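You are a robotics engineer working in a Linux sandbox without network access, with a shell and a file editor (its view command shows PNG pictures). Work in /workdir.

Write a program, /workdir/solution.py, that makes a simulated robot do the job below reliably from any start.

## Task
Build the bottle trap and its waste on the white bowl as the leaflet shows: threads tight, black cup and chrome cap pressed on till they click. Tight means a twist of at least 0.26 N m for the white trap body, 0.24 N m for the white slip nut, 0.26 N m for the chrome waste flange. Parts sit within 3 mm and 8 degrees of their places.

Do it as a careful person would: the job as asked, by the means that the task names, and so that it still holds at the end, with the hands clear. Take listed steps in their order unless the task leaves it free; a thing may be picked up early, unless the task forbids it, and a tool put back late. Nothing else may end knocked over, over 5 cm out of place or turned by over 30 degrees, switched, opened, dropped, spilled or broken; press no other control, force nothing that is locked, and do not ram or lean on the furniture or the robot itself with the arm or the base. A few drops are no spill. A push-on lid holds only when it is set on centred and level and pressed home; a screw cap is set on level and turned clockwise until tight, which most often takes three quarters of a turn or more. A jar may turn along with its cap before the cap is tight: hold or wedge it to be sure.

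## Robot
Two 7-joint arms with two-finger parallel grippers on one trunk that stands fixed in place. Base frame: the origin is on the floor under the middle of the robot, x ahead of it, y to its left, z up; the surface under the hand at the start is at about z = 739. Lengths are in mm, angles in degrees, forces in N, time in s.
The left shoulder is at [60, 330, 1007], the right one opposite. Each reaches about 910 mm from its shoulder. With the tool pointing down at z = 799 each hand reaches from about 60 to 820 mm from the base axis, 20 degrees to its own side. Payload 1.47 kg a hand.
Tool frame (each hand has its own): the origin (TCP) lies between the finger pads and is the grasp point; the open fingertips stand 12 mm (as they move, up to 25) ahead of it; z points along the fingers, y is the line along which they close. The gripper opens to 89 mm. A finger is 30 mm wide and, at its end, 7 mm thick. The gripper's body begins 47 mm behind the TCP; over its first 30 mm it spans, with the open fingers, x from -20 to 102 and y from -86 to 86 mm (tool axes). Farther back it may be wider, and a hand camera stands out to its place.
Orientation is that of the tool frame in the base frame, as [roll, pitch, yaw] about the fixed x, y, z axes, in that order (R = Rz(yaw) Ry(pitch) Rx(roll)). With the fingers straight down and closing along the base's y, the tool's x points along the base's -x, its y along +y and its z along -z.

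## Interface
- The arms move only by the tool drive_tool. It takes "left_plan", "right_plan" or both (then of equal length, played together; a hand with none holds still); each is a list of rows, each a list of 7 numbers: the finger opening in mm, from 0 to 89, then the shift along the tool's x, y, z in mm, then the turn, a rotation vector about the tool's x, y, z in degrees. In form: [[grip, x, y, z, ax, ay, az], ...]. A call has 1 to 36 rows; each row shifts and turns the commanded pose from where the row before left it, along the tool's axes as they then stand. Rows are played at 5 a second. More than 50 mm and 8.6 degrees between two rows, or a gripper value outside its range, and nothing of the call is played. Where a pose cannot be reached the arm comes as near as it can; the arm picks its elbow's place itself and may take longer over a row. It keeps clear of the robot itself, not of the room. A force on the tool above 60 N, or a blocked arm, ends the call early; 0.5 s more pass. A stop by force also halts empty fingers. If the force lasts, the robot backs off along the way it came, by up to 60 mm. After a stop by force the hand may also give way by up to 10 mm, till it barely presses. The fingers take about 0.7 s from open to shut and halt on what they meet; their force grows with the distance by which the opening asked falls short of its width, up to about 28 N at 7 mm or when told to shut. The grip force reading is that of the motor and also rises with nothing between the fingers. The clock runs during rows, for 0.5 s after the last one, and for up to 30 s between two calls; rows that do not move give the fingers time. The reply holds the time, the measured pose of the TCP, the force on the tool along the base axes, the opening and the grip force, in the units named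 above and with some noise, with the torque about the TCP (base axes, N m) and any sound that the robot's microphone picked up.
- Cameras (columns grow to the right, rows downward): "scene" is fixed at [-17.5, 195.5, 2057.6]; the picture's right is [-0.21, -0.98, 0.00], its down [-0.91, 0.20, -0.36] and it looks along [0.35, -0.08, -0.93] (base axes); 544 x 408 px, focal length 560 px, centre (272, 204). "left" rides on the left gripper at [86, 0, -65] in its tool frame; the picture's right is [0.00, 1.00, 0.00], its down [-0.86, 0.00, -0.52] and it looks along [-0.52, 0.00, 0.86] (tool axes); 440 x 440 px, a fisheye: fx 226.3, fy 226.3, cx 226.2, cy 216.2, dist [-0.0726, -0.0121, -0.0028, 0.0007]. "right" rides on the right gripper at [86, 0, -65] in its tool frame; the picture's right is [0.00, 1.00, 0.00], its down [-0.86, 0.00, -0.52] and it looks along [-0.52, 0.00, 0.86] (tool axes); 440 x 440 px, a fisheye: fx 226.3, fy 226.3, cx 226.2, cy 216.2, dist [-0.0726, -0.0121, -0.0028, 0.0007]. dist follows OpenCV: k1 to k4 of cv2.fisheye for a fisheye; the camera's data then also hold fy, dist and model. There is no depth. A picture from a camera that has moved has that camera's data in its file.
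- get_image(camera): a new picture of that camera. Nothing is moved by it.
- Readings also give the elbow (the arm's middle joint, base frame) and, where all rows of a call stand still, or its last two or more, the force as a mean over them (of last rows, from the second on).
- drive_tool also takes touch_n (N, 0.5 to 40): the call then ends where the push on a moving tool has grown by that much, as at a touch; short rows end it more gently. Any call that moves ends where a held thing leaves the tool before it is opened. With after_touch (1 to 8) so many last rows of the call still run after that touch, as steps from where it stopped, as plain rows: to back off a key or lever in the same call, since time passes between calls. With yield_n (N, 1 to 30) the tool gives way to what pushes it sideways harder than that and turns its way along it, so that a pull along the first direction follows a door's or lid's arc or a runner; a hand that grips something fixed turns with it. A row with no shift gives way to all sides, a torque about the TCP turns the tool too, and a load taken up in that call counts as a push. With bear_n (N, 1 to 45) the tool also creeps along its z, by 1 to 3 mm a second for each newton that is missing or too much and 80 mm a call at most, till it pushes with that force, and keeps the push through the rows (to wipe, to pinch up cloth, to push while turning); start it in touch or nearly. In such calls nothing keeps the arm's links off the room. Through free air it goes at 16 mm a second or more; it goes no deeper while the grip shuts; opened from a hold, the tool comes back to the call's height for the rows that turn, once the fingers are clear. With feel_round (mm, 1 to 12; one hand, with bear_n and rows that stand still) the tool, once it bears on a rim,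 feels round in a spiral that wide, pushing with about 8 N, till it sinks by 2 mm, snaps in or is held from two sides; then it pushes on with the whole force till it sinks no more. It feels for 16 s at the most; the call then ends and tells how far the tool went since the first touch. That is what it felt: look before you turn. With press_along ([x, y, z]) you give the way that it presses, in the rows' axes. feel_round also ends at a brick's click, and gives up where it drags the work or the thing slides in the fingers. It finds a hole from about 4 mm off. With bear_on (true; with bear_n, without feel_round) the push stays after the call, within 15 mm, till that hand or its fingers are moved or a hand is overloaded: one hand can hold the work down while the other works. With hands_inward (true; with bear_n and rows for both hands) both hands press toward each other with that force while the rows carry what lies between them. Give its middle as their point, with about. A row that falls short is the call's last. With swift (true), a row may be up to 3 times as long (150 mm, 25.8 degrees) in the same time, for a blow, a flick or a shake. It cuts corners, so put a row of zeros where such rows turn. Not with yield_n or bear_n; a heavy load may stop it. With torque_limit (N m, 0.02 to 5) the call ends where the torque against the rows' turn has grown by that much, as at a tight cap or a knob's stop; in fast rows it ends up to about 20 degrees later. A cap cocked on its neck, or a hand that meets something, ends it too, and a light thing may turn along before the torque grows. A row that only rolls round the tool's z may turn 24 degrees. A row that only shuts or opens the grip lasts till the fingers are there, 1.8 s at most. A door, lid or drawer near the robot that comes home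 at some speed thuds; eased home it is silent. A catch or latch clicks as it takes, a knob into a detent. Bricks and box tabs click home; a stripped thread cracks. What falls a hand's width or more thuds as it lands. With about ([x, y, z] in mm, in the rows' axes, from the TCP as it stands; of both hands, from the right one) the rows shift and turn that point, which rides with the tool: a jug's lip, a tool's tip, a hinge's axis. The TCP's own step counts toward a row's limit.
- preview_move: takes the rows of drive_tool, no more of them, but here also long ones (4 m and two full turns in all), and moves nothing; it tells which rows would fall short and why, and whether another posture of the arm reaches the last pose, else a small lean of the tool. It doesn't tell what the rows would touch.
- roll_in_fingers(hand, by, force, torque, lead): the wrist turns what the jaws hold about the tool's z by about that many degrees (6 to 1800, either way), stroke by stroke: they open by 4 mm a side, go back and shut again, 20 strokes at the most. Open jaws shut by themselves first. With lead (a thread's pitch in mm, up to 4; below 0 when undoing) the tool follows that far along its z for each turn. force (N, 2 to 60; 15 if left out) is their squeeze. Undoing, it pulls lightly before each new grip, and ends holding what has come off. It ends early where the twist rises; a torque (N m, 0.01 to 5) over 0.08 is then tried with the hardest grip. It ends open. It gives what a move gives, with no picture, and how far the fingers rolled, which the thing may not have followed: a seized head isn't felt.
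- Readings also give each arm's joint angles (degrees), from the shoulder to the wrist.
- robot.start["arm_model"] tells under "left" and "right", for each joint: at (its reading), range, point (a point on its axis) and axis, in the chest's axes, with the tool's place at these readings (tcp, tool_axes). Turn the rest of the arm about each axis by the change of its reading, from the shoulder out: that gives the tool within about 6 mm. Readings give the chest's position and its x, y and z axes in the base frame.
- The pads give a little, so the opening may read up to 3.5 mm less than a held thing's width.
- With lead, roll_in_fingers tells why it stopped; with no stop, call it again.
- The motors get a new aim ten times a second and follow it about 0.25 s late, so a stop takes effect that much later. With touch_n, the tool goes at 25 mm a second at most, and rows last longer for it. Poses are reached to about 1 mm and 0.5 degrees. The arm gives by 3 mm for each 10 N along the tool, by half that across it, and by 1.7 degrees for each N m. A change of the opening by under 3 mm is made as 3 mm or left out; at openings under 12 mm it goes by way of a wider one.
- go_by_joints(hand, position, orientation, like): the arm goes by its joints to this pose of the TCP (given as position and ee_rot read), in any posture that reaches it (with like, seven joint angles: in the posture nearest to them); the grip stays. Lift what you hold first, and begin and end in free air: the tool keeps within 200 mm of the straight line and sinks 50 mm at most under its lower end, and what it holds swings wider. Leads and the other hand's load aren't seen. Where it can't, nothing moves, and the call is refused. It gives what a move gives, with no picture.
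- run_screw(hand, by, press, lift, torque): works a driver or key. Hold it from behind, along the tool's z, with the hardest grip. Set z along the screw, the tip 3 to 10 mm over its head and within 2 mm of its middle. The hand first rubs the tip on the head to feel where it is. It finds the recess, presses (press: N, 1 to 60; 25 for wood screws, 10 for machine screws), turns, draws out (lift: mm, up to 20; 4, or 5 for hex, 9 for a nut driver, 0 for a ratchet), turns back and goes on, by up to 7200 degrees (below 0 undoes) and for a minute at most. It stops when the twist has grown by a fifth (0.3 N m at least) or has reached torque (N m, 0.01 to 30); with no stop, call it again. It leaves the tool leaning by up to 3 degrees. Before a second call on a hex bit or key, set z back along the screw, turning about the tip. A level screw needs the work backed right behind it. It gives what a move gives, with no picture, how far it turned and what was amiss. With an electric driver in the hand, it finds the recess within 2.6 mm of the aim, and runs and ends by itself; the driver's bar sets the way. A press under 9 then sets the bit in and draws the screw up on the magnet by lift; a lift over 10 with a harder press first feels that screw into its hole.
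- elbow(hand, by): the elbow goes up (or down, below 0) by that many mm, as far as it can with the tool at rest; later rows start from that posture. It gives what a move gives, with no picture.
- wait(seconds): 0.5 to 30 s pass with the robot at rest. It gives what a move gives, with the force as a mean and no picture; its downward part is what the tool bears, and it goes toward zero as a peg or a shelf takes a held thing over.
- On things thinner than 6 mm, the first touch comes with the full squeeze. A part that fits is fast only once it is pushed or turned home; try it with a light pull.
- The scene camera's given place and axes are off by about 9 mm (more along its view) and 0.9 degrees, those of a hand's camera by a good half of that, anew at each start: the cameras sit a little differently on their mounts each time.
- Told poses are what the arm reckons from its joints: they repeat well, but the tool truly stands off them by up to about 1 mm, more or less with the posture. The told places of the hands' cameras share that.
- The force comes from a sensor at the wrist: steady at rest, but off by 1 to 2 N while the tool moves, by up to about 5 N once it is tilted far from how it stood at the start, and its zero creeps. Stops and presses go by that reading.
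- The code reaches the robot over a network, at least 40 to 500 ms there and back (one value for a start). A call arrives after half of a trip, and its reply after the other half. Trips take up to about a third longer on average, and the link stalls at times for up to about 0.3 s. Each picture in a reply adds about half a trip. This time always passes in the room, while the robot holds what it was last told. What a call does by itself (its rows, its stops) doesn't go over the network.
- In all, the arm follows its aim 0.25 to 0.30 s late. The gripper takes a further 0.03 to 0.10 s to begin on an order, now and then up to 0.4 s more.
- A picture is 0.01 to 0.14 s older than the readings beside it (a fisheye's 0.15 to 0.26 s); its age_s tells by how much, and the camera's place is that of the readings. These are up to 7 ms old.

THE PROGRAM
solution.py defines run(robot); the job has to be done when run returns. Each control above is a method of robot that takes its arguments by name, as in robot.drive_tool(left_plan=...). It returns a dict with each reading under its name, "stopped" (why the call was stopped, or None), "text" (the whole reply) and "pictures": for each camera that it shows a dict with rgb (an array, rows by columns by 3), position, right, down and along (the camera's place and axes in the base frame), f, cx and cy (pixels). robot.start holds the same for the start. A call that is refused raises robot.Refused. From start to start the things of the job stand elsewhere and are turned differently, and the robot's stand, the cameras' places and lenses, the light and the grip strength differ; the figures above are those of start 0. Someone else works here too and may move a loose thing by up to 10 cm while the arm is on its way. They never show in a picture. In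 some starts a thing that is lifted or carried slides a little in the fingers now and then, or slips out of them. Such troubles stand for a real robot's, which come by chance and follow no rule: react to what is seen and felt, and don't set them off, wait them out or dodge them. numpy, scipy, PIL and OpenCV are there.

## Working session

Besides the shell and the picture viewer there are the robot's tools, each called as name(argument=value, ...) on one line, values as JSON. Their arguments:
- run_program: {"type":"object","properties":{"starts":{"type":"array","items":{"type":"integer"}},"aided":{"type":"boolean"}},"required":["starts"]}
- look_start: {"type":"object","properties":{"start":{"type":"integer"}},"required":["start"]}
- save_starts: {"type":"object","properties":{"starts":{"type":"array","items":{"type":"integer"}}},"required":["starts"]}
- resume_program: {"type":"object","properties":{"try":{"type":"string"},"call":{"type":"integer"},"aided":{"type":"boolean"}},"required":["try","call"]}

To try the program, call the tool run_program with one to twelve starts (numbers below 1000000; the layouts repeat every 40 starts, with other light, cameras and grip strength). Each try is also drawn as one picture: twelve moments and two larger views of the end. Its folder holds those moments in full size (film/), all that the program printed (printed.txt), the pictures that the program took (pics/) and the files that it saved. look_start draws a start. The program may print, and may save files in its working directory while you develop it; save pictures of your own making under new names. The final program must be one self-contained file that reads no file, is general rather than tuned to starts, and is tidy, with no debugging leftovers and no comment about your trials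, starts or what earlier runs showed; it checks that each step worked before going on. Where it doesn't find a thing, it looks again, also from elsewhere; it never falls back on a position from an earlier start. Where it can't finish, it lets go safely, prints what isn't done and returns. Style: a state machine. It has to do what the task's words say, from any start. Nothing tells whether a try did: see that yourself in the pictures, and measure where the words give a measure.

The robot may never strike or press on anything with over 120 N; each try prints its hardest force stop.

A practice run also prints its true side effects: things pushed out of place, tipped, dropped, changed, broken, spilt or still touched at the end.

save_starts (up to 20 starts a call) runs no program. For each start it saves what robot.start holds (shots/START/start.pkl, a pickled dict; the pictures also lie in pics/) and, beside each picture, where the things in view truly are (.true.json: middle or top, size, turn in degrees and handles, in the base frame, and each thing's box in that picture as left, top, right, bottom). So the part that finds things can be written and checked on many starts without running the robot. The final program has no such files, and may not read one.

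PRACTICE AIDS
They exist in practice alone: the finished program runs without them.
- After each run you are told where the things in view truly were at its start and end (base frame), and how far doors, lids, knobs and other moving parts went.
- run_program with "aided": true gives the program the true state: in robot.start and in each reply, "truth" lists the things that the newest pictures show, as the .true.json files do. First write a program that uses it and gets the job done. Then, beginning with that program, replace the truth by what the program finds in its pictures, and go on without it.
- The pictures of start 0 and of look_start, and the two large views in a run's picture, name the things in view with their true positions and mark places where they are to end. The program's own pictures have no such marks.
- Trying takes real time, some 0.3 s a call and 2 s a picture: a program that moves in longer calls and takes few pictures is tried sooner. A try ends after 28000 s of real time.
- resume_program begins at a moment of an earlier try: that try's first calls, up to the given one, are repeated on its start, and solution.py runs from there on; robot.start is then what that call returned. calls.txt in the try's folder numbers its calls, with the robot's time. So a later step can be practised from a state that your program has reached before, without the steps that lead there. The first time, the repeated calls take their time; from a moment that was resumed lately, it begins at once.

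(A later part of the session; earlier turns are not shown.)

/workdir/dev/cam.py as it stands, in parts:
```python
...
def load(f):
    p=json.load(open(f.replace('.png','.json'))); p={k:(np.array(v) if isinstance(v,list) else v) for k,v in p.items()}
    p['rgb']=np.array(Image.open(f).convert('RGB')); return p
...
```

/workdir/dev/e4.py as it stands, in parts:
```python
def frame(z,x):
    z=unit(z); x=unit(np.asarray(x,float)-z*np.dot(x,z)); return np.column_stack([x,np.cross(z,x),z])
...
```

run_program(starts=[2,4,8], aided=true)

```text
start 2: the program ran to its end; ended at 229 s after 160 calls; force stops 0; side effects: none; picture: runs/007_start2/film.png
truly, at the start (base frame, mm): green bowl seal middle [682.0, -62.0, 763.0], turned -17.0 degrees; grey inlet pipe middle [663.0, 86.0, 806.0], turned -167.0 degrees; blue cone washer middle [470.0, 222.0, 763.0], turned -19.0 degrees; yellow basin gasket middle [702.0, -285.0, 764.0], turned 171.0 degrees; teal hair catcher middle [479.0, -219.0, 781.0], turned 11.0 degrees; white trap body middle [574.0, 288.0, 783.0], turned -178.0 degrees; white slip nut middle [490.0, -20.0, 769.0], turned -142.0 degrees; black waste cup middle [554.0, -416.0, 773.0], turned -144.0 degrees; chrome waste flange middle [534.0, -116.0, 775.0], turned 10.0 degrees; chrome waste cap middle [554.0, -200.0, 768.0], turned -160.0 degrees; white trap bowl middle [602.0, 0.0, 787.0], turned -86.0 degrees; trap parts board middle [557.0, -4.0, 762.0], turned -86.0 degrees; trap leaflet middle [848.0, 36.0, 882.0], turned -91.0 degrees
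truly, at the end (base frame, mm): green bowl seal middle [682.0, -62.0, 763.0], turned -17.0 degrees; grey inlet pipe middle [663.0, 86.0, 806.0], turned -167.0 degrees; blue cone washer middle [470.0, 222.0, 763.0], turned -19.0 degrees; yellow basin gasket middle [702.0, -285.0, 764.0], turned 171.0 degrees; teal hair catcher middle [479.0, -219.0, 781.0], turned 11.0 degrees; white trap body middle [574.0, 288.0, 783.0], turned -178.0 degrees; white slip nut middle [490.0, -20.0, 769.0], turned -142.0 degrees; black waste cup middle [554.0, -416.0, 773.0], turned -144.0 degrees; chrome waste flange middle [534.0, -116.0, 775.0], turned 10.0 degrees; chrome waste cap middle [554.0, -200.0, 768.0], turned -160.0 degrees; white trap bowl middle [602.0, 0.0, 787.0], turned -86.0 degrees; trap parts board middle [557.0, -4.0, 762.0], turned -86.0 degrees
gbj 3.1 [4.9, 40.6, 41.1, 72.1, -26.1, 76.6, -96.6] [602.1, -1.1, 944.8] [602.   0. 815.]
SHORT right [629.91474044   5.59585324 921.25184089] [623.7   4.6 907.3] 9.418968518351974 ['right hand out of reach, approached as far as the arm can: row 5 (row 5: the arm is stretched; short by 4.0 mm and 3.0 degrees)']
SHORT right [617.08947838  23.2978183  900.61261183] [613.   19.4 896.3] 5.450773425831266 ['right hand out of reach, approached as far as the arm can: row 6 (row 6: the arm is stretched; short by 7.0 mm and 5.0 degrees)']
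[32.0, 36.8, -0.9, 80.7, 0.9, 62.3, 129.7]
gbj 3.5 [31.1, 34.2, 0.2, 73.1, -0.2, 72.7, -110.2] [601.8, 0.7, 945.4] [602.   0. 815.]
[57.6, 43.3, -38.1, 79.0, 27.3, 67.2, 115.0]
real 226.06089210510254 Mon Jan  4 07:11:56 2027

start 4: the program ran to its end; ended at 181 s after 160 calls; force stops 0; side effects: none; picture: runs/007_start4/film.png
truly, at the start (base frame, mm): green bowl seal middle [615.0, 60.0, 756.0], turned 135.0 degrees; grey inlet pipe middle [547.0, -109.0, 799.0], turned -69.0 degrees; blue cone washer middle [371.0, 266.0, 756.0], turned -57.0 degrees; yellow basin gasket middle [373.0, -126.0, 757.0], turned 146.0 degrees; teal hair catcher middle [392.0, -222.0, 773.0], turned -165.0 degrees; white trap body middle [543.0, 231.0, 776.0], turned -42.0 degrees; white slip nut middle [348.0, -42.0, 761.0], turned -105.0 degrees; black waste cup middle [568.0, -322.0, 774.0], turned 61.0 degrees; chrome waste flange middle [464.0, -309.0, 767.0], turned -160.0 degrees; chrome waste cap middle [493.0, -206.0, 761.0], turned 85.0 degrees; white trap bowl middle [532.0, -13.0, 779.0], turned -89.0 degrees; trap parts board middle [487.0, -13.0, 755.0], turned -89.0 degrees
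truly, at the end (base frame, mm): green bowl seal middle [615.0, 60.0, 756.0], turned 135.0 degrees; grey inlet pipe middle [547.0, -109.0, 799.0], turned -69.0 degrees; blue cone washer middle [371.0, 266.0, 756.0], turned -57.0 degrees; yellow basin gasket middle [373.0, -126.0, 757.0], turned 146.0 degrees; teal hair catcher middle [436.0, -183.0, 773.0], turned -152.0 degrees; white trap body middle [543.0, 231.0, 776.0], turned -42.0 degrees; white slip nut middle [348.0, -42.0, 761.0], turned -105.0 degrees; black waste cup middle [568.0, -322.0, 774.0], turned 61.0 degrees; chrome waste flange middle [464.0, -309.0, 767.0], turned -160.0 degrees; chrome waste cap middle [493.0, -206.0, 761.0], turned 85.0 degrees; white trap bowl middle [532.0, -13.0, 779.0], turned -89.0 degrees; trap parts board middle [487.0, -13.0, 755.0], turned -89.0 degrees; trap leaflet middle [787.0, -21.0, 875.0], turned -88.0 degrees
gbj 2.0 [30.5, 20.5, 3.9, 95.4, -1.4, 64.3, -109.1] [532.9, -12.6, 936.7] [532. -13. 807.]
[66.4, 29.9, -38.3, 100.6, 21.8, 56.9, 115.9]
gbj 3.0999999999999943 [32.6, 23.3, 4.3, 91.1, -2.1, 65.8, -108.6] [531.8, -13.0, 937.7] [532. -13. 807.]
[62.4, 31.1, -31.9, 96.8, 19.0, 57.5, 118.1]
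real 188.7977578639984 Mon Jan  4 07:11:54 2027

start 8: the program ran to its end; ended at 198 s after 160 calls; force stops 0; side effects: none; picture: runs/007_start8/film.png
truly, at the start (base frame, mm): green bowl seal middle [323.0, 210.0, 757.0], turned 3.0 degrees; grey inlet pipe middle [522.0, 170.0, 800.0], turned -164.0 degrees; blue cone washer middle [413.0, 356.0, 757.0], turned -167.0 degrees; yellow basin gasket middle [572.0, -108.0, 758.0], turned 22.0 degrees; teal hair catcher middle [422.0, -90.0, 775.0], turned 30.0 degrees; white trap body middle [496.0, 407.0, 777.0], turned -129.0 degrees; white slip nut middle [327.0, 97.0, 763.0], turned -87.0 degrees; black waste cup middle [481.0, 234.0, 776.0], turned -108.0 degrees; chrome waste flange middle [345.0, -102.0, 769.0], turned -153.0 degrees; chrome waste cap middle [375.0, -3.0, 762.0], turned 21.0 degrees; white trap bowl middle [496.0, 106.0, 781.0], turned -88.0 degrees; trap parts board middle [451.0, 105.0, 756.0], turned -88.0 degrees
truly, at the end (base frame, mm): green bowl seal middle [323.0, 210.0, 757.0], turned 3.0 degrees; grey inlet pipe middle [567.0, 123.0, 769.0], turned -141.0 degrees; blue cone washer middle [413.0, 356.0, 757.0], turned -167.0 degrees; yellow basin gasket middle [572.0, -108.0, 758.0], turned 22.0 degrees; teal hair catcher middle [422.0, -90.0, 775.0], turned 30.0 degrees; white trap body middle [496.0, 407.0, 777.0], turned -129.0 degrees; white slip nut middle [327.0, 97.0, 763.0], turned -87.0 degrees; black waste cup middle [534.0, 299.0, 776.0], turned -111.0 degrees; chrome waste flange middle [345.0, -102.0, 769.0], turned -153.0 degrees; chrome waste cap middle [375.0, -3.0, 762.0], turned 21.0 degrees; white trap bowl middle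 [496.0, 106.0, 781.0], turned -88.0 degrees; trap parts board middle [451.0, 105.0, 756.0], turned -88.0 degrees; trap leaflet middle [767.0, 67.0, 877.0], turned -102.0 degrees
gbj 1.7000000000000002 [41.5, 30.3, 4.6, 80.3, -2.3, 69.5, -108.5] [495.5, 106.2, 939.1] [496. 106. 809.]
SHORT right [496. 106. 854.] [496.9 105.4 857. ] 0.591828642363064 []
[42.9, 34.1, 2.9, 86.3, -1.9, 60.1, 130.6]
gbj 2.5 [29.2, 5.5, -2.1, 115.2, 0.3, 59.3, -110.5] [496.0, 105.7, 938.6] [496. 106. 809.]
[37.4, 10.9, -10.5, 120.7, 2.6, 48.6, 128.1]
real 206.28730058670044 Mon Jan  4 07:11:56 2027
```

```bash
cd /workdir; ls -la runs/*/data.pkl
```

```text
-rw-r--r-- 1 agent agent 25627663 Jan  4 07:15 runs/007_start2/data.pkl
-rw-r--r-- 1 agent agent 25627535 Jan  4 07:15 runs/007_start4/data.pkl
-rw-r--r-- 1 agent agent 25627547 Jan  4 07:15 runs/007_start8/data.pkl
```

```bash
mkdir -p /workdir/src; cd /workdir/src; cat > a_geom.py <<'E'
"""Builds the bottle trap on its bowl, part by part, in the leaflet's order.

The parts are known by their shapes. The hand cameras are calibrated on the
bowl, and find each part by fitting its outline: on the table, in the fingers
and on the stack. Lengths are in mm, angles in degrees, poses 4 x 4 matrices.
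"""
import itertools
from dataclasses import dataclass
from enum import Enum, auto

import cv2
import numpy as np
from scipy.spatial.transform import Rotation

# ---------------------------------------------------------------- geometry

X, Y, Z = np.eye(3)
DOWN = np.diag([-1.0, 1.0, -1.0])
HANDS = ("left", "right")


def norm(v):
    return np.linalg.norm(v, axis=-1)


def unit(v):
    v = np.asarray(v, float)
    return v / (norm(v)[..., None] + 1e-12)


def turn(vector):
    """Rotation matrix of a rotation vector."""
    return cv2.Rodrigues(np.radians(np.asarray(vector, float)))[0]


def turn_vector(matrix):
    return Rotation.from_matrix(matrix[:3, :3]).as_rotvec(degrees=True)


def swing(a, b):
    """The smallest rotation that takes direction a to direction b."""
    axis = np.cross(a, b)
    if norm(axis) < 1e-9:
        axis = np.cross(a, X if abs(a[0]) < 0.9 else Y)
    return turn(unit(axis) * angle_between(a, b))


def angle_between(a, b):
    return np.degrees(np.arccos(np.clip(unit(a) @ unit(b), -1, 1)))


def heading(v):
    return np.degrees(np.arctan2(v[1], v[0]))


def wrap(angle):
    return (angle + 180) % 360 - 180


def pose(position=(0, 0, 0), rotation=np.eye(3)):
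    result = np.eye(4)
    result[:3, :3], result[:3, 3] = rotation, position
    return result


def inverse(p):
    return pose(-p[:3, 3] @ p[:3, :3], p[:3, :3].T)


def apply(p, points):
    return np.asarray(points, float) @ p[:3, :3].T + p[:3, 3]


def shifted(p, shift):
    return pose(p[:3, 3] + shift, p[:3, :3])


def turned(p, rotation, about):
    """Pose p after a rotation about a point, both in p's parent frame."""
    return pose(about - rotation @ about, rotation) @ p


def between(a, b, share):
    rotation = a[:3, :3] @ turn(share * turn_vector(inverse(a) @ b))
    return pose(a[:3, 3] + share * (b[:3, 3] - a[:3, 3]), rotation)


def apart(a, b):
    """Distance and angle from one pose to another."""
    return norm(a[:3, 3] - b[:3, 3]), norm(turn_vector(inverse(a) @ b))


def fingertip(gap):
    """How far the fingertips stand ahead of the TCP at an opening."""
    return -30.3 + np.sqrt(55.0 ** 2 - (gap / 2 - 9.4) ** 2)


E
cat > b_cam.py <<'E'
# ----------------------------------------------------------------- cameras

class View:
    """A picture, with the pose of the camera and of the hand that carries it."""

    def __init__(self, picture, tool=None, gap=None, mount=np.eye(4)):
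        self.rgb = np.asarray(picture["rgb"], np.float32)
        axes = np.column_stack([picture[k] for k in ("right", "down", "along")])
        self.told = pose(picture["position"], Rotation.from_matrix(axes).as_matrix())
        self.camera = self.told @ mount
        self.focal = picture["f"]
        self.centre = np.array([picture["cx"], picture["cy"]])
        self.tool, self.gap = tool, gap
        self.angles = np.linspace(0, 1.3, 600)
        if "dist" in picture:
            series = np.polyval([*picture["dist"][::-1], 1], self.angles ** 2)
            self.radii = self.focal * self.angles * series
        else:
            self.radii = self.focal * np.tan(self.angles)

    def pixels(self, local):
        """Pixels of points that are given in the camera's frame."""
        off_axis = np.hypot(local[..., 0], local[..., 1]) + 1e-9
        radius = np.interp(np.arctan2(off_axis, local[..., 2]), self.angles, self.radii)
        return self.centre + local[..., :2] * (radius / off_axis)[..., None]

    def project(self, points):
        return self.pixels(apply(inverse(self.camera), points))

    def sample(self, pixels, image=None, interpolation=cv2.INTER_LINEAR):
        """Colours at an array of pixels with one or two leading axes."""
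        image = self.rgb if image is None else image
        grid = pixels.astype(np.float32).reshape(-1, pixels.shape[-2], 2)
        values = cv2.remap(image, grid, None, interpolation, borderMode=cv2.BORDER_REPLICATE)
        return values.reshape(pixels.shape[:-1] + image.shape[2:])

    def sees(self, points):
        """Which points are in the picture and not behind the camera's own hand."""
        pixels = self.project(points)
        size = np.array(self.rgb.shape[1::-1])
        seen = np.all((pixels > 4) & (pixels < size - 5), axis=-1)
        if self.tool is None:
            return seen
        seen &= (norm(pixels - self.centre) < 210) & (pixels[..., 1] < 362)
        eye = apply(inverse(self.tool), self.camera[:3, 3])
        rays = apply(inverse(self.tool), points[seen]) - eye + 1e-9
        half, tip = self.gap / 2, fingertip(self.gap)
        free = np.ones(len(rays), bool)
        for side, box in itertools.product((1, -1), (
                [[-17, half - 1, tip - 45], [17, half + 8, tip + 1]],
                [[-10, half, tip - 45], [10, half + 16, tip - 8]],
                [[-19, half - 1, -60], [19, half + 26, tip - 38]])):
            reach = ((np.array(box) * [1, side, 1] - eye)[:, None] / rays)
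            enter, leave = reach.min(axis=0).max(axis=1), reach.max(axis=0).min(axis=1)
            free &= (enter > leave) | (enter > 1) | (leave < 0)
        seen[seen] = free
        return seen


E
cat > c_shape.py <<'E'
# ------------------------------------------------------------------ shapes

class Lathe:
    """A solid of revolution; its section is a ring of (radius, height) corners."""

    CELL, PAD = 0.25, 4.0

    def __init__(self, section, frame=np.eye(4)):
        self.section, self.frame = np.array(section, float), frame
        self.low = self.section[:, 1].min() - self.PAD
        cells = (self.section - [0, self.low]) / self.CELL
        self.grid = np.zeros((cells.max(axis=0)[::-1] + self.PAD / self.CELL).astype(int), np.uint8)
        cv2.fillPoly(self.grid, [np.round(cells).astype(np.int32)], 1)

    def contains(self, points):
        local = apply(inverse(self.frame), points)
        column = (np.hypot(local[..., 0], local[..., 1]) / self.CELL + 0.5).astype(int)
        row = ((local[..., 2] - self.low) / self.CELL + 0.5).astype(int)
        rows, columns = self.grid.shape
        return self.grid[np.clip(row, 0, rows - 1), np.minimum(column, columns - 1)] > 0

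    def contours(self, eye, spacing):
        """Points, tangents and outward normals of its rims, and of its flanks from an eye."""
        eye = apply(inverse(self.frame), eye)
        steps = np.roll(self.section, -1, axis=0) - self.section
        normals = unit(steps[:, ::-1] * [1, -1])
        found = []
        for corner, step, normal, before in zip(self.section, steps, normals, np.roll(normals, 1, axis=0)):
            if corner[0] > 1:
                angles = np.linspace(0, 2 * np.pi, int(2 * np.pi * corner[0] / spacing) + 2)[:-1]
                radial = np.column_stack([np.cos(angles), np.sin(angles), 0 * angles])
                mean = unit(normal + before)
                found.append((radial * corner[0] + Z * corner[1], np.cross(Z, radial),
                              radial * mean[0] + Z * mean[1], np.full(len(angles), normal @ before < 0.6)))
            cosine = (normal @ corner - normal[1] * eye[2]) / (normal[0] * np.hypot(*eye[:2]) + 1e-9)
            count = int(norm(step) / spacing + 0.3)
            if abs(cosine) < 1 and count and corner[0] + step[0] / 2 > 1:
                line = corner + step * (np.arange(count)[:, None] + 0.5) / count
                for side in (1, -1):
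                    radial = turn(Z * (heading(eye) + side * np.degrees(np.arccos(cosine)))) @ X
                    plane = np.array([radial, Z])
                    found.append((line @ plane, np.tile(unit(step) @ plane, (count, 1)),
                                  np.tile(normal @ plane, (count, 1)), np.ones(count, bool)))
        points, tangents, outward, sharp = (np.concatenate(column) for column in zip(*found))
        rotation = self.frame[:3, :3].T
        return apply(self.frame, points), tangents @ rotation, outward @ rotation, sharp


class Shape:
    """A rigid thing made of solids of revolution."""

    def __init__(self, *lathes):
        self.lathes = lathes
        self.skin = np.concatenate([self._skin(lathe) for lathe in lathes])
        self.radius, self.height = lathes[0].section.max(axis=0)
        self.middle = Z * self.height / 2
        self.extent = norm(self.skin - self.middle).max()

    @staticmethod
    def _skin(lathe, spacing=6):
        points = []
        for a, b in zip(lathe.section, np.roll(lathe.section, -1, axis=0)):
            for radius, height in np.linspace(a, b, int(norm(b - a) / spacing) + 2)[:-1]:
                angles = np.linspace(0, 2 * np.pi, int(2 * np.pi * radius / spacing) + 2)[:-1]
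                points += [(radius * np.cos(t), radius * np.sin(t), height) for t in angles]
        return apply(lathe.frame, points)

    def contains(self, points):
        return np.any([lathe.contains(points) for lathe in self.lathes], axis=0)

    def blocks(self, points, directions, nearest=0.8):
        """Which rays run into the shape."""
        steps = np.arange(nearest, 2 * self.extent, 1.5)[:, None]
        return self.contains(points[:, None] + steps * directions[:, None]).any(axis=1)

    def edges(self, eye, spacing):
        """What an eye sees of it: edge points, the way across each, and if it is on the outline."""
        columns = zip(*(lathe.contours(eye, spacing) for lathe in self.lathes))
        points, tangents, outward, sharp = (np.concatenate(column) for column in columns)
        sight = unit(eye - points)
        seen = ~self.blocks(points + 0.45 * outward, sight, 0)
        points, tangents, outward, sharp, sight = (a[seen] for a in (points, tangents, outward, sharp, sight))
        across = unit(np.cross(tangents, sight))
        across *= np.where(np.sum(across * outward, axis=1) < 0, -1, 1)[:, None]
        outline = ~self.blocks(points + 0.45 * across, -sight, -3)
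        crowded = self.blocks(points + 1.5 * across, sight) & outline
        keep = (outline | sharp) & ~crowded
        return points[keep], across[keep], outline[keep]


E
cat > d_fit.py <<'E'
# --------------------------------------------------------- fitting outlines

class EdgeMatch:
    """The edges of one shape in one view, with the picture's steps across each."""

    STEP = 0.5

    def __init__(self, view, shape, in_camera, reach, hiders=(), spacing=2.0):
        self.view = view
        world = view.camera @ in_camera
        eye = inverse(in_camera)[:3, 3]
        spacing *= max(1, norm(eye - shape.middle) / 200)
        points, across, outline = shape.edges(eye, spacing)
        seen = view.sees(apply(world, points)) & view.sees(apply(world, points + 1.2 * across))
        for other, where in hiders:
            there = apply(inverse(where) @ world, points)
            sight = unit(apply(inverse(where), view.camera[:3, 3]) - there)
            start = np.sum((other.middle - there) * sight, axis=1) - other.extent
            nearest = there + sight * (start + other.extent)[:, None]
            near = seen & (norm(nearest - other.middle) < other.extent) & (start > -2 * other.extent)
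            entry = there + sight * np.maximum(start, 0)[:, None]
            seen[near] = ~other.blocks(entry[near], sight[near])
        self.points, self.outline = points[seen], outline[seen]
        self.count = len(self.points)
        if not self.count:
            return
        self.pixels = view.pixels(apply(in_camera, self.points))
        along = np.cross(across[seen], unit(eye - self.points))
        tangent = unit(view.pixels(apply(in_camera, self.points + 0.1 * along)) - self.pixels)
        self.normals = tangent[:, ::-1] * [1, -1]
        self.offsets = np.arange(-reach, reach + self.STEP / 2, self.STEP)
        spots = np.arange(-reach - 2, reach + 2 + self.STEP / 2, self.STEP)
        line = self.pixels[:, None] + spots[:, None] * self.normals[:, None]
        colours = sum(view.sample(line + slide * tangent[:, None], interpolation=cv2.INTER_CUBIC)
                      for slide in (-1, 0, 1)) / 3
        slope = norm(colours[:, 2:] - colours[:, :-2])
        level = np.sqrt(norm(colours[:, 4:-4]) / 200 + 0.1)
        before, here, after = slope[:, 2:-4], slope[:, 3:-3], slope[:, 4:-2]
        peak = (here >= before) & (here > after)
        self.places = self.offsets + peak * self.STEP * (after - before) / (4 * here - 2 * (before + after) + 1e-6)
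        strength = np.maximum(here / level - 2.5, 0) * peak
        self.strength = strength / (strength + 20)

    def moved(self, in_camera):
        """How far each point has moved across its edge in the picture."""
        return np.sum((self.view.pixels(apply(in_camera, self.points)) - self.pixels) * self.normals, axis=1)

    def pull(self, in_camera, blur):
        """For each point, the way to the likeliest step near it, and a weight."""
        way = self.places - self.moved(in_camera)[:, None]
        likelihood = self.strength ** 2 * np.exp(-0.5 * (way / blur) ** 2)
        total = likelihood.sum(axis=1) + 1e-9
        weight = total / (total + 0.08) * np.where(self.outline, 1, 0.4)
        return (likelihood * way).sum(axis=1) / total, weight

    def support(self, in_camera):
        """For each point, how clearly the picture has an edge right there."""
        way = self.places - self.moved(in_camera)[:, None]
        return (np.minimum(3 * self.strength, 1) * np.exp(-0.5 * way ** 2)).max(axis=1)


def fit_edges(pairs, layout, spread, reach, hiders=(), spacing=2.0):
    """Finds the unknowns for which shapes best cover the edges in their views.

    pairs holds (view, shape); layout(x) gives each shape's pose in its camera.
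    The unknowns x are expected within spread of zero, the edges within reach
    pixels. Returns x and the share of the edges that the pictures bear out.
    """
    spread = np.asarray(spread, float)
    x = np.zeros(len(spread))
    blurs = [max(reach / 2, 1.0)]
    while blurs[-1] > 1:
        blurs.append(max(blurs[-1] / 2, 1.0))
    for blur in blurs + [0.7]:
        matches = [EdgeMatch(view, shape, where, round(2 * blur + 1.5), hiders, spacing)
                   for (view, shape), where in zip(pairs, layout(x))]
        if sum(match.count for match in matches) < 12:
            return x, 0.0

        def each(method, values, *more):
            return [method(match, where, *more) for match, where in zip(matches, layout(values)) if match.count]

        slopes = np.column_stack([np.concatenate(each(EdgeMatch.moved, x + 0.02 * step)) / 0.02
                                  for step in np.eye(len(x))])
        prior = (blur / spread) ** 2
        for _ in range(5):
            way, weight = (np.concatenate(column) for column in zip(*each(EdgeMatch.pull, x, blur)))
            weighted = slopes.T * weight
            x = x + np.linalg.solve(weighted @ slopes + np.diag(prior), weighted @ way - prior * x)
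    support = np.concatenate(each(EdgeMatch.support, x))
    weight = np.concatenate([np.where(match.outline, 1, 0.4) for match in matches if match.count])
    return x, float(support @ weight / weight.sum())


def fit_pose(shape, views, guess, spread, reach, hiders=(), axes=np.eye(3), spacing=2.0):
    """Refines a shape's pose; spread is the doubt along and about the given axes."""
    middle = apply(guess, shape.middle)
    to_cameras = [inverse(view.camera) for view in views]

    def placed(x):
        return shifted(turned(guess, turn(axes @ x[3:]), middle), axes @ x[:3])

    x, score = fit_edges([(view, shape) for view in views], lambda x: to_cameras @ placed(x),
                         spread, reach, hiders, spacing)
    return placed(x), score


E
cat > /workdir/dev/shapes0.py <<'E'
OUT=pose([0,0,38],turn(Y*90))
SEC={
'white trap bowl':[[(0,0),(27,0),(27,43),(26.3,44),(26.3,56),(24.3,56),(24.3,3),(0,3)]],
'green bowl seal':[[(21,0),(23.7,0),(23.7,6.3),(26,6.3),(26,9),(21,9)]],
'white trap body':[[(26.5,0),(29.3,0),(29.3,16),(26,19),(26,60),(20.5,65),(20.5,84),(16.5,84),(16.5,14),(26.5,14)],[(0,22),(16,22),(16,46),(17.3,46),(17.3,57.5),(14,57.5),(14,27),(0,27)]],
'grey inlet pipe':[[(14,0),(16,0),(16,95),(14,95)]],
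'blue cone washer':[[(16.5,0),(19,0),(21,3),(21,9),(16.5,9)]],
'white slip nut':[[(21.7,0),(24.7,0),(24.7,18),(23,20),(16.9,20),(16.9,17),(21.7,17)]],
'black waste cup':[[(17,0),(20,0),(20,12),(24.3,18),(24.3,41),(26,41),(26,46),(20.5,46),(20.5,18),(17,15)]],
'yellow basin gasket':[[(26.5,0),(29,0),(29,11),(20.5,11),(20.5,5),(26.5,5)]],
'chrome waste flange':[[(14,0),(19.5,0),(19.5,25),(29,25),(29,30),(20,32),(17.5,29),(17.5,4),(14,4)]],
'teal hair catcher':[[(0,0),(17,0),(17,20),(14.5,20),(14.5,3),(4,3),(4,44),(0,44)]],
'chrome waste cap':[[(4.5,0),(8.3,0),(8.3,11),(26,11),(26,15.5),(15,18),(0,19),(0,10),(4.5,10)]],
}
HOLDER=[(27.5,0),(35,0),(35,10),(27.5,10)]
def mk(n,sec=None):
    sec=sec or SEC[n]
    return Shape(*[Lathe(s,OUT if i else np.eye(4)) for i,s in enumerate(sec)])
def tool_of(r,h): return pose(r[h+'_position'],Rotation.from_euler('xyz',r[h+'_ee_rot'],degrees=True).as_matrix())
def overlay(view,items,scale=4,half=60,hiders=()):
    c=view.project(apply(items[0][1],items[0][0].middle)); x0,y0=int(c[0])-half,int(c[1])-half
    M=np.array([[1/scale,0,x0],[0,1/scale,y0]])
    im=cv2.warpAffine(view.rgb,M,(2*half*scale,2*half*scale),flags=cv2.WARP_INVERSE_MAP|cv2.INTER_CUBIC)
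    im=(255*(im.clip(0,255)/255)**.75).astype(np.uint8)
    for sh,P in items:
        m=EdgeMatch(view,sh,inverse(view.camera)@P,2,hiders)
        if not m.count: continue
        for p,o in zip(m.pixels,m.outline):
            cv2.circle(im,(int(round((p[0]-x0)*scale)),int(round((p[1]-y0)*scale))),1,(255,0,0) if o else (0,255,255),-1)
    return im
def save(ims,cols,f='/workdir/dev/v.png'):
    ims=list(ims)
    while len(ims)%cols: ims.append(0*ims[0])
    cv2.imwrite(f,np.vstack([np.hstack(ims[i:i+cols]) for i in range(0,len(ims),cols)])[...,::-1])
np.set_printoptions(precision=2,suppress=True,linewidth=160)
E
cat > /workdir/dev/t1.py <<'E'
import glob,pickle,time
for f in sorted(glob.glob('/workdir/src/[a-d]_*.py'))+['/workdir/dev/shapes0.py']: exec(open(f).read())
def mount(x): return pose(x[:3],turn(x[3:6]))
OBS=[]
for s in (2,4,8):
    T,data=pickle.load(open(f'/workdir/runs/007_start{s}/data.pkl','rb'))
    for h in HANDS:
        V={}
        for tag,hh,p,r in data:
            if hh==h: V.setdefault(tag,[]).append(View(p,tool_of(r,h),r[h+'_finger_gap']))
        OBS.append((s,h,T,V))
if __name__=='__main__':
  ims=[]
  for s,h,T,V in OBS:
    n='white trap bowl'; sh=mk(n); vs=V[n]; c=np.array(T[n]['centre'])-[0,0,28]
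    t0=time.time()
    x,sc=fit_edges([(v,sh) for v in vs],lambda x:[inverse(v.told@mount(x))@pose(c+x[6:]) for v in vs],[4,4,4,.6,.6,.6,5,5,5],14,[(Shape(Lathe(HOLDER)),pose(c))])
    print(s,h,x,round(sc,2),round(time.time()-t0,2))
    for v in vs: v.camera=v.told@mount(x)
    print('   ',[ (fit_pose(sh,[v],pose(c+x[6:]),[2,2,.01,.01,.01,.01],2,[(Shape(Lathe(HOLDER)),pose(c))])[0][:2,3]-c[:2]-x[6:8]).round(1).tolist() for v in vs])
    ims+=[overlay(v,[(sh,pose(c+x[6:]))]) for v in vs[2:4]]
  save(ims,4)
E
cd /workdir/dev; python3 t1.py
```

```text
2 left [ 1.39 -1.8  -1.96 -1.07  0.16  0.9   0.01  0.02 -0.64] 0.82 0.26
    [[-0.2, -0.3], [0.1, 0.1], [-0.1, 0.0], [0.0, -0.0], [-0.3, 0.1], [-0.0, -0.0], [0.1, 0.3]]
2 right [ 0.31  2.31  3.88 -1.09 -0.4  -0.08  0.09  0.58  0.01] 0.88 0.23
    [[-0.2, 0.0], [0.0, 0.1], [0.1, -0.0], [-0.0, -0.0], [-0.2, -0.1], [-0.1, 0.2], [-0.0, -0.0]]
4 left [ 5.21 -5.16  1.51 -0.34 -0.54  0.48 -0.26  0.35  0.65] 0.8 0.23
    [[-0.2, -0.0], [-0.0, 0.2], [0.1, 0.2], [0.1, -0.2], [0.2, 0.1], [0.1, -0.0], [-0.1, -0.2]]
4 right [-1.08 -0.49  0.24 -0.72  0.32 -0.09  0.16  0.59  0.73] 0.87 0.23
    [[-0.0, 0.0], [0.2, -0.2], [-0.0, 0.0], [0.1, 0.1], [-0.3, 0.1], [-0.2, -0.0], [0.1, -0.3]]
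8 left [ 2.5   1.9   3.6  -0.78  0.66 -0.28  0.46  1.33 -0.12] 0.87 0.24
    [[-0.2, -0.2], [0.0, 0.2], [0.0, 0.1], [0.0, 0.1], [-0.2, -0.1], [0.3, -0.0], [-0.1, -0.1]]
8 right [ 0.55  0.39  4.28 -0.9   0.56 -0.76  0.41  0.17 -1.24] 0.88 0.25
    [[0.2, -0.1], [0.1, -0.0], [0.1, 0.0], [-0.1, 0.3], [-0.1, 0.1], [-0.0, -0.3], [0.1, 0.0]]
```

View /workdir/dev/v.png

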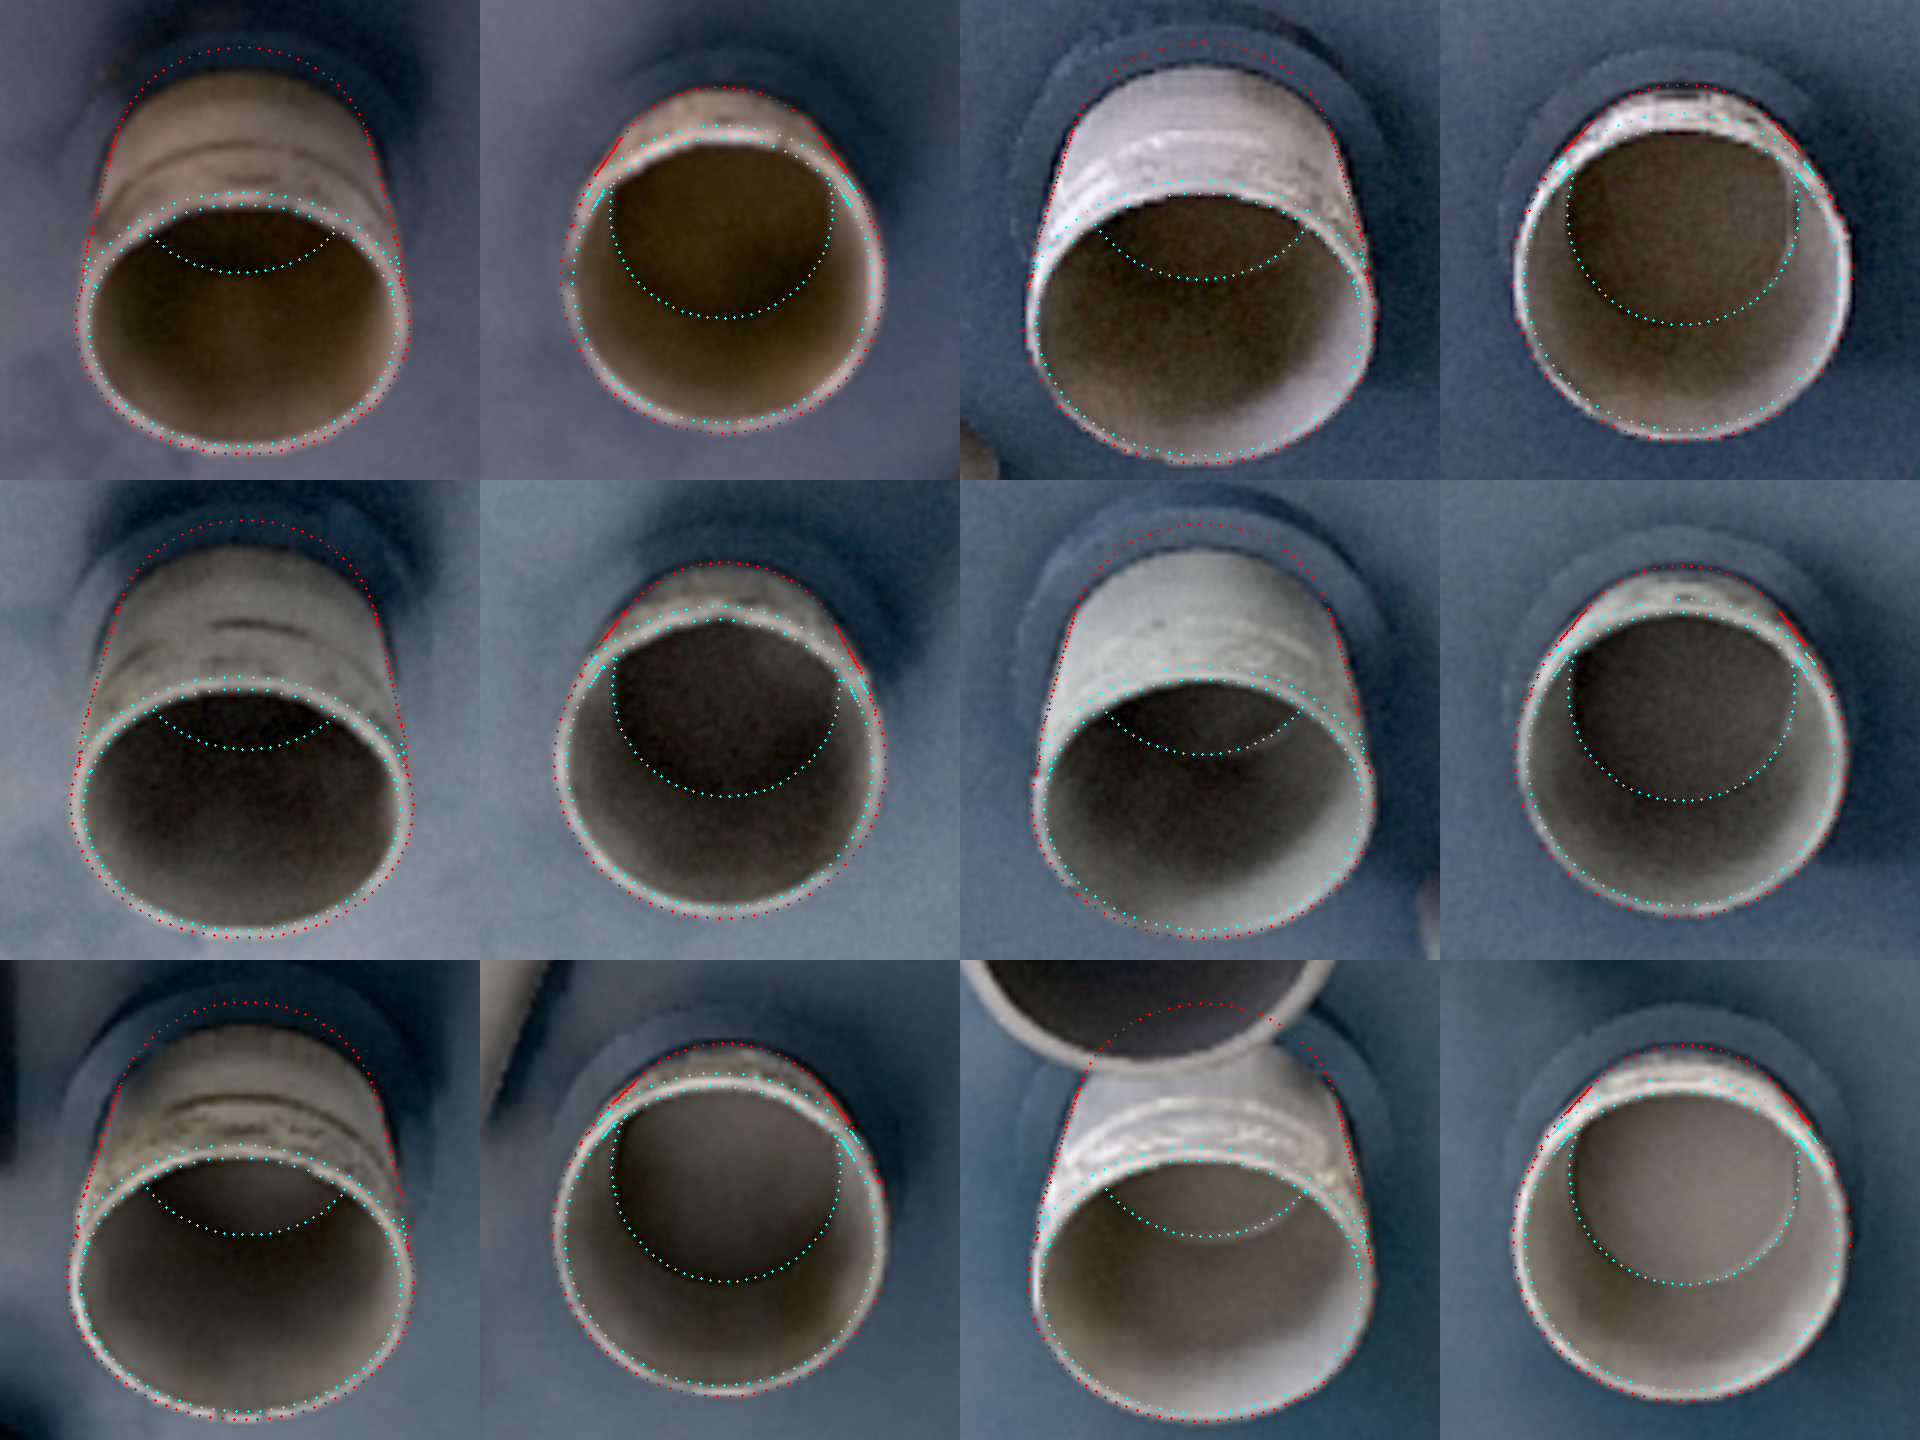

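```bash
cd /workdir/dev; cat > t2.py <<'E'
from t1 import *
import sys
sec={n:[np.array(s,float) for s in v] for n,v in SEC.items()}
idx={};k=0
for n,v in sec.items():
    for i,s in enumerate(v): idx[n,i]=k; k+=s.size
NS=k
sec0={n:[s.copy() for s in v] for n,v in sec.items()}
hold=Shape(Lathe(HOLDER))
G=[]
for s,h,T,V in OBS:
    n='white trap bowl'; sh=mk(n); vs=V[n]; c=np.array(T[n]['centre'])-[0,0,28]
    x,sc=fit_edges([(v,sh) for v in vs],lambda x:[inverse(v.told@mount(x))@pose(c+x[6:]) for v in vs],[4,4,4,.6,.6,.6,5,5,5],14,[(hold,pose(c))])
    g=dict(s=s,h=h,x=np.r_[x[:6],0,0,0],P={},V=V,k=k,c=c,P0={}); k+=9
    for n,vs in V.items():
        for v in vs: v.camera=v.told@mount(x); v.r0=v.radii.copy(); v.c0=v.centre.copy()
        sh=mk(n); t=T[n]
        if 'body' in n:
            cands=[]
            for sd in (1,-1):
                R=turn(Z*t['yaw'])@turn(Y*10)@turn(X*95*sd)
                cands.append(fit_pose(sh,vs,pose(np.array(t['centre'])-R@[14,0,42],R),[3,3,3,5,5,5],8))
            P,sc=max(cands,key=lambda c:c[1])
        else:
            R=turn(X*t['tilt']); P0=pose(np.array(t['centre'])-R@sh.middle,R); g['P0'][n]=P0
            P,sc=fit_pose(sh,vs,P0,[2,2,1,.01,.01,.01],4,[(hold,pose(c))])
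        print(s,h,n,round(sc,2),end='; ')
        if sc>.5: g['P'][n]=[P,k]; k+=6
    G.append(g)
for it in range(8):
    H=np.zeros((k,k)); b=np.zeros(k); shp={n:mk(n,v) for n,v in sec.items()}; res=[]
    for g in G:
        for n,(P,kp) in g['P'].items():
            sh=shp[n]
            for v in g['V'][n]:
                v.camera=v.told@mount(g['x']); v.radii=v.r0*(1+g['x'][6]/100); v.centre=v.c0+g['x'][7:9]
                C=inverse(v.camera)@P
                m=EdgeMatch(v,sh,C,4,[(hold,pose(g['c']))])
                way,w=m.pull(C,1.3 if it<3 else .7); w=w*.15
                J=np.zeros((m.count,k))
                for i in range(6):
                    d=np.zeros(9); d[i]=.01
                    J[:,g['k']+i]=m.moved(inverse(v.told@mount(g['x']+d))@P)/.01
                    J[:,kp+i]=m.moved(inverse(v.camera)@shifted(turned(P,turn(d[3:6]),P[:3,3]),d[:3]))/.01
                J[:,g['k']+6]=((m.pixels-v.centre)*m.normals).sum(1)/100
                J[:,g['k']+7:g['k']+9]=m.normals
                done=np.zeros(m.count,bool)
                for i,L in enumerate(sh.lathes):
                    q=apply(inverse(L.frame),m.points); r=np.hypot(q[:,0],q[:,1]); rzp=np.c_[r,q[:,2]]
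                    mv=lambda d:((v.pixels(apply(C@L.frame,q+.01*d))-m.pixels)*m.normals).sum(1)/.01
                    dr,dz=mv(q*[1,1,0]/r[:,None]),mv(Z)
                    S=L.section
                    for j in range(len(S)):
                        a,e=S[j],S[(j+1)%len(S)]; t=((rzp-a)@(e-a)/((e-a)@(e-a))).clip(0,1)
                        on=(norm(a+t[:,None]*(e-a)-rzp)<1e-3)&~done; done|=on
                        for jj,ww in ((j,1-t),((j+1)%len(S),t)):
                            J[on,idx[n,i]+2*jj]+=(ww*dr)[on]; J[on,idx[n,i]+2*jj+1]+=(ww*dz)[on]
                H+=(J.T*w)@J; b+=(J.T*w)@way; res.append(np.sqrt((w*way**2).sum()/w.sum()))
            if n in g['P0']:
                pr=1/np.array([1,1,.7,.01,.01,.01])**2; H[range(kp,kp+6),range(kp,kp+6)]+=pr; b[kp:kp+3]-=pr[:3]*(P[:3,3]-g['P0'][n][:3,3])
        pr=1/np.array([4,4,4,.6,.6,.6]+[float(a) for a in sys.argv[1:4]])**2; r=range(g['k'],g['k']+9); H[r,r]+=pr; b[r]-=pr*g['x']
    for (n,i),j in idx.items():
        S0=sec0[n][i]; sg=np.full(S0.shape,.8); sg[S0[:,0]==0,0]=.001
        if i==0: sg[S0[:,1]==0,1]=.02; sg[S0[:,1]==S0[:,1].max(),1]=.1
        pr=1/sg.ravel()**2; r=range(j,j+S0.size); H[r,r]+=pr; b[r]-=pr*(sec[n][i]-S0).ravel()
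    d=np.linalg.solve(H,b)
    for (n,i),j in idx.items(): sec[n][i]+=d[j:j+sec[n][i].size].reshape(-1,2)
    for g in G:
        g['x']=g['x']+d[g['k']:g['k']+9]
        for n,e in g['P'].items(): e[0]=shifted(turned(e[0],turn(d[e[1]+3:e[1]+6]),e[0][:3,3]),d[e[1]:e[1]+3])
print(); print(np.mean(res))
sd=np.sqrt(np.diag(np.linalg.inv(H)))
for g in G: print(g['s'],g['h'],g['x'])
print(sd[g['k']:g['k']+9])
for n,v in sec.items(): print(n,[[(round(float(a),1),round(float(b),1)) for a,b in s] for s in v])
ims={}
for g in G[2:4]:
    for n,(P,_) in g['P'].items(): ims[n]=overlay(g['V'][n][1],[(shp[n],P)],3,72)
for g in G:
    for n,(P,_) in g['P'].items():
        if 'body' in n: print(P[:3],apply(P,[14,0,42]))
save(ims.values(),4)
E
python3 t2.py 2 3 3 | sed -n 2,9p; python3 t2.py .001 .001 .001
```

```text
0.41502782735932037
2 left [ 0.38 -0.14 -2.92 -0.13  0.25  0.36  1.08 -0.97 -1.29]
2 right [ 0.2   3.18  3.11 -0.22 -0.14 -0.07  0.96  0.72 -1.64]
4 left [ 4.21 -4.13  1.22  0.09 -0.06  0.    0.81  0.65  0.08]
4 right [-1.45 -0.21  0.64 -0.17  0.19 -0.    0.28 -1.08 -1.16]
8 left [ 2.84  3.41  3.53 -0.08  0.21 -0.12  0.46 -1.38 -0.15]
8 right [ 1.19  2.41  2.83 -0.11  0.13 -0.23  0.72 -0.8  -0.56]
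[0.87 0.45 1.72 0.47 0.48 0.48 1.13 2.   1.87]
2 left white trap bowl 0.83; 2 left grey inlet pipe 0.8; 2 left blue cone washer 0.84; 2 left white trap body 0.72; 2 right white trap bowl 0.89; 2 right green bowl seal 0.84; 2 right yellow basin gasket 0.89; 2 right teal hair catcher 0.82; 2 right white slip nut 0.86; 2 right black waste cup 0.79; 2 right chrome waste flange 0.78; 2 right chrome waste cap 0.84; 4 left white trap bowl 0.85; 4 left green bowl seal 0.8; 4 left blue cone washer 0.87; 4 left white trap body 0.73; 4 right white trap bowl 0.87; 4 right grey inlet pipe 0.79; 4 right yellow basin gasket 0.87; 4 right teal hair catcher 0.18; 4 right white slip nut 0.79; 4 right black waste cup 0.74; 4 right chrome waste flange 0.72; 4 right chrome waste cap 0.82; 8 left white trap bowl 0.88; 8 left green bowl seal 0.82; 8 left grey inlet pipe 0.27; 8 left blue cone washer 0.9; 8 left white trap body 0.8; 8 left black waste cup 0.05; 8 right white trap bowl 0.88; 8 right yellow basin gasket 0.89; 8 right teal hair catcher 0.81; 8 right white slip nut 0.82; 8 right chrome waste flange 0.71; 8 right chrome waste cap 0.84; 
0.41453221575209603
2 left [ 0.5  -0.01 -1.26 -0.42  0.45  0.41  0.   -0.   -0.  ]
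2 right [ 0.03  3.3   4.49 -0.59 -0.26 -0.15  0.    0.   -0.  ]
4 left [ 4.08 -4.12  2.42  0.12 -0.18 -0.06  0.    0.    0.  ]
4 right [-1.23 -0.1   1.02 -0.43  0.38  0.1   0.   -0.   -0.  ]
8 left [ 3.11  3.39  4.19 -0.13  0.47  0.01  0.   -0.   -0.  ]
8 right [ 1.4   2.45  3.88 -0.24  0.26 -0.12  0.   -0.   -0.  ]
[0.8  0.43 0.42 0.16 0.29 0.46 0.   0.   0.  ]
white trap bowl [[(-0.0, -0.0), (27.4, 0.0), (27.1, 42.6), (26.8, 44.2), (25.8, 55.9), (24.3, 56.1), (24.1, 2.7), (0.0, 3.0)]]
green bowl seal [[(21.1, 0.0), (22.5, 0.0), (23.7, 6.3), (25.6, 7.4), (26.0, 9.0), (21.2, 9.0)]]
white trap body [[(27.6, -0.0), (29.3, -0.0), (29.6, 15.3), (26.5, 19.0), (25.9, 58.6), (20.9, 64.7), (20.7, 84.0), (17.2, 84.0), (16.5, 14.0), (26.1, 14.6)], [(-0.0, 22.0), (16.3, 21.6), (16.3, 46.0), (17.7, 44.6), (17.6, 57.1), (14.4, 57.6), (14.0, 27.0), (0.0, 27.0)]]
grey inlet pipe [[(14.0, -0.0), (16.3, 0.0), (16.0, 95.0), (13.7, 95.0)]]
blue cone washer [[(16.7, -0.0), (19.4, 0.0), (20.8, 3.0), (20.9, 9.0), (16.1, 9.0)]]
white slip nut [[(22.4, 0.0), (24.6, 0.0), (24.8, 18.3), (23.6, 20.0), (16.6, 20.0), (17.1, 16.7), (21.7, 17.0)]]
black waste cup [[(17.2, -0.0), (19.5, 0.0), (19.7, 12.0), (23.8, 18.7), (24.2, 40.9), (26.1, 41.7), (25.9, 46.0), (21.4, 46.0), (20.5, 18.0), (17.0, 15.0)]]
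yellow basin gasket [[(26.5, 0.0), (28.9, 0.0), (28.9, 11.0), (20.9, 11.0), (20.7, 4.4), (26.5, 5.0)]]
chrome waste flange [[(15.1, 0.0), (18.7, 0.0), (19.5, 25.0), (28.3, 24.4), (28.9, 31.1), (19.8, 32.0), (17.7, 28.7), (17.2, 3.8), (13.2, 3.5)]]
teal hair catcher [[(-0.0, 0.0), (16.6, 0.0), (16.8, 19.9), (14.4, 20.0), (14.8, 3.2), (4.1, 2.8), (3.7, 44.0), (0.0, 44.0)]]
chrome waste cap [[(4.5, 0.0), (8.3, 0.0), (8.3, 11.0), (25.0, 12.2), (25.8, 15.3), (15.0, 18.0), (0.0, 19.0), (0.0, 10.0), (4.5, 10.0)]]
[[ -0.98  -0.18  -0.03 588.74]
 [ -0.04   0.08   1.   246.64]
 [ -0.18   0.98  -0.08 788.65]] [573.91 287.93 782.7 ]
[[  0.73   0.07  -0.68 562.36]
 [ -0.66  -0.18  -0.73 270.09]
 [ -0.17   0.98  -0.09 781.87]] [543.9  230.29 775.92]
[[ -0.62  -0.17  -0.77 536.73]
 [ -0.77  -0.08   0.64 391.51]
 [ -0.17   0.98  -0.08 783.05]] [495.9  407.6  777.23]
```

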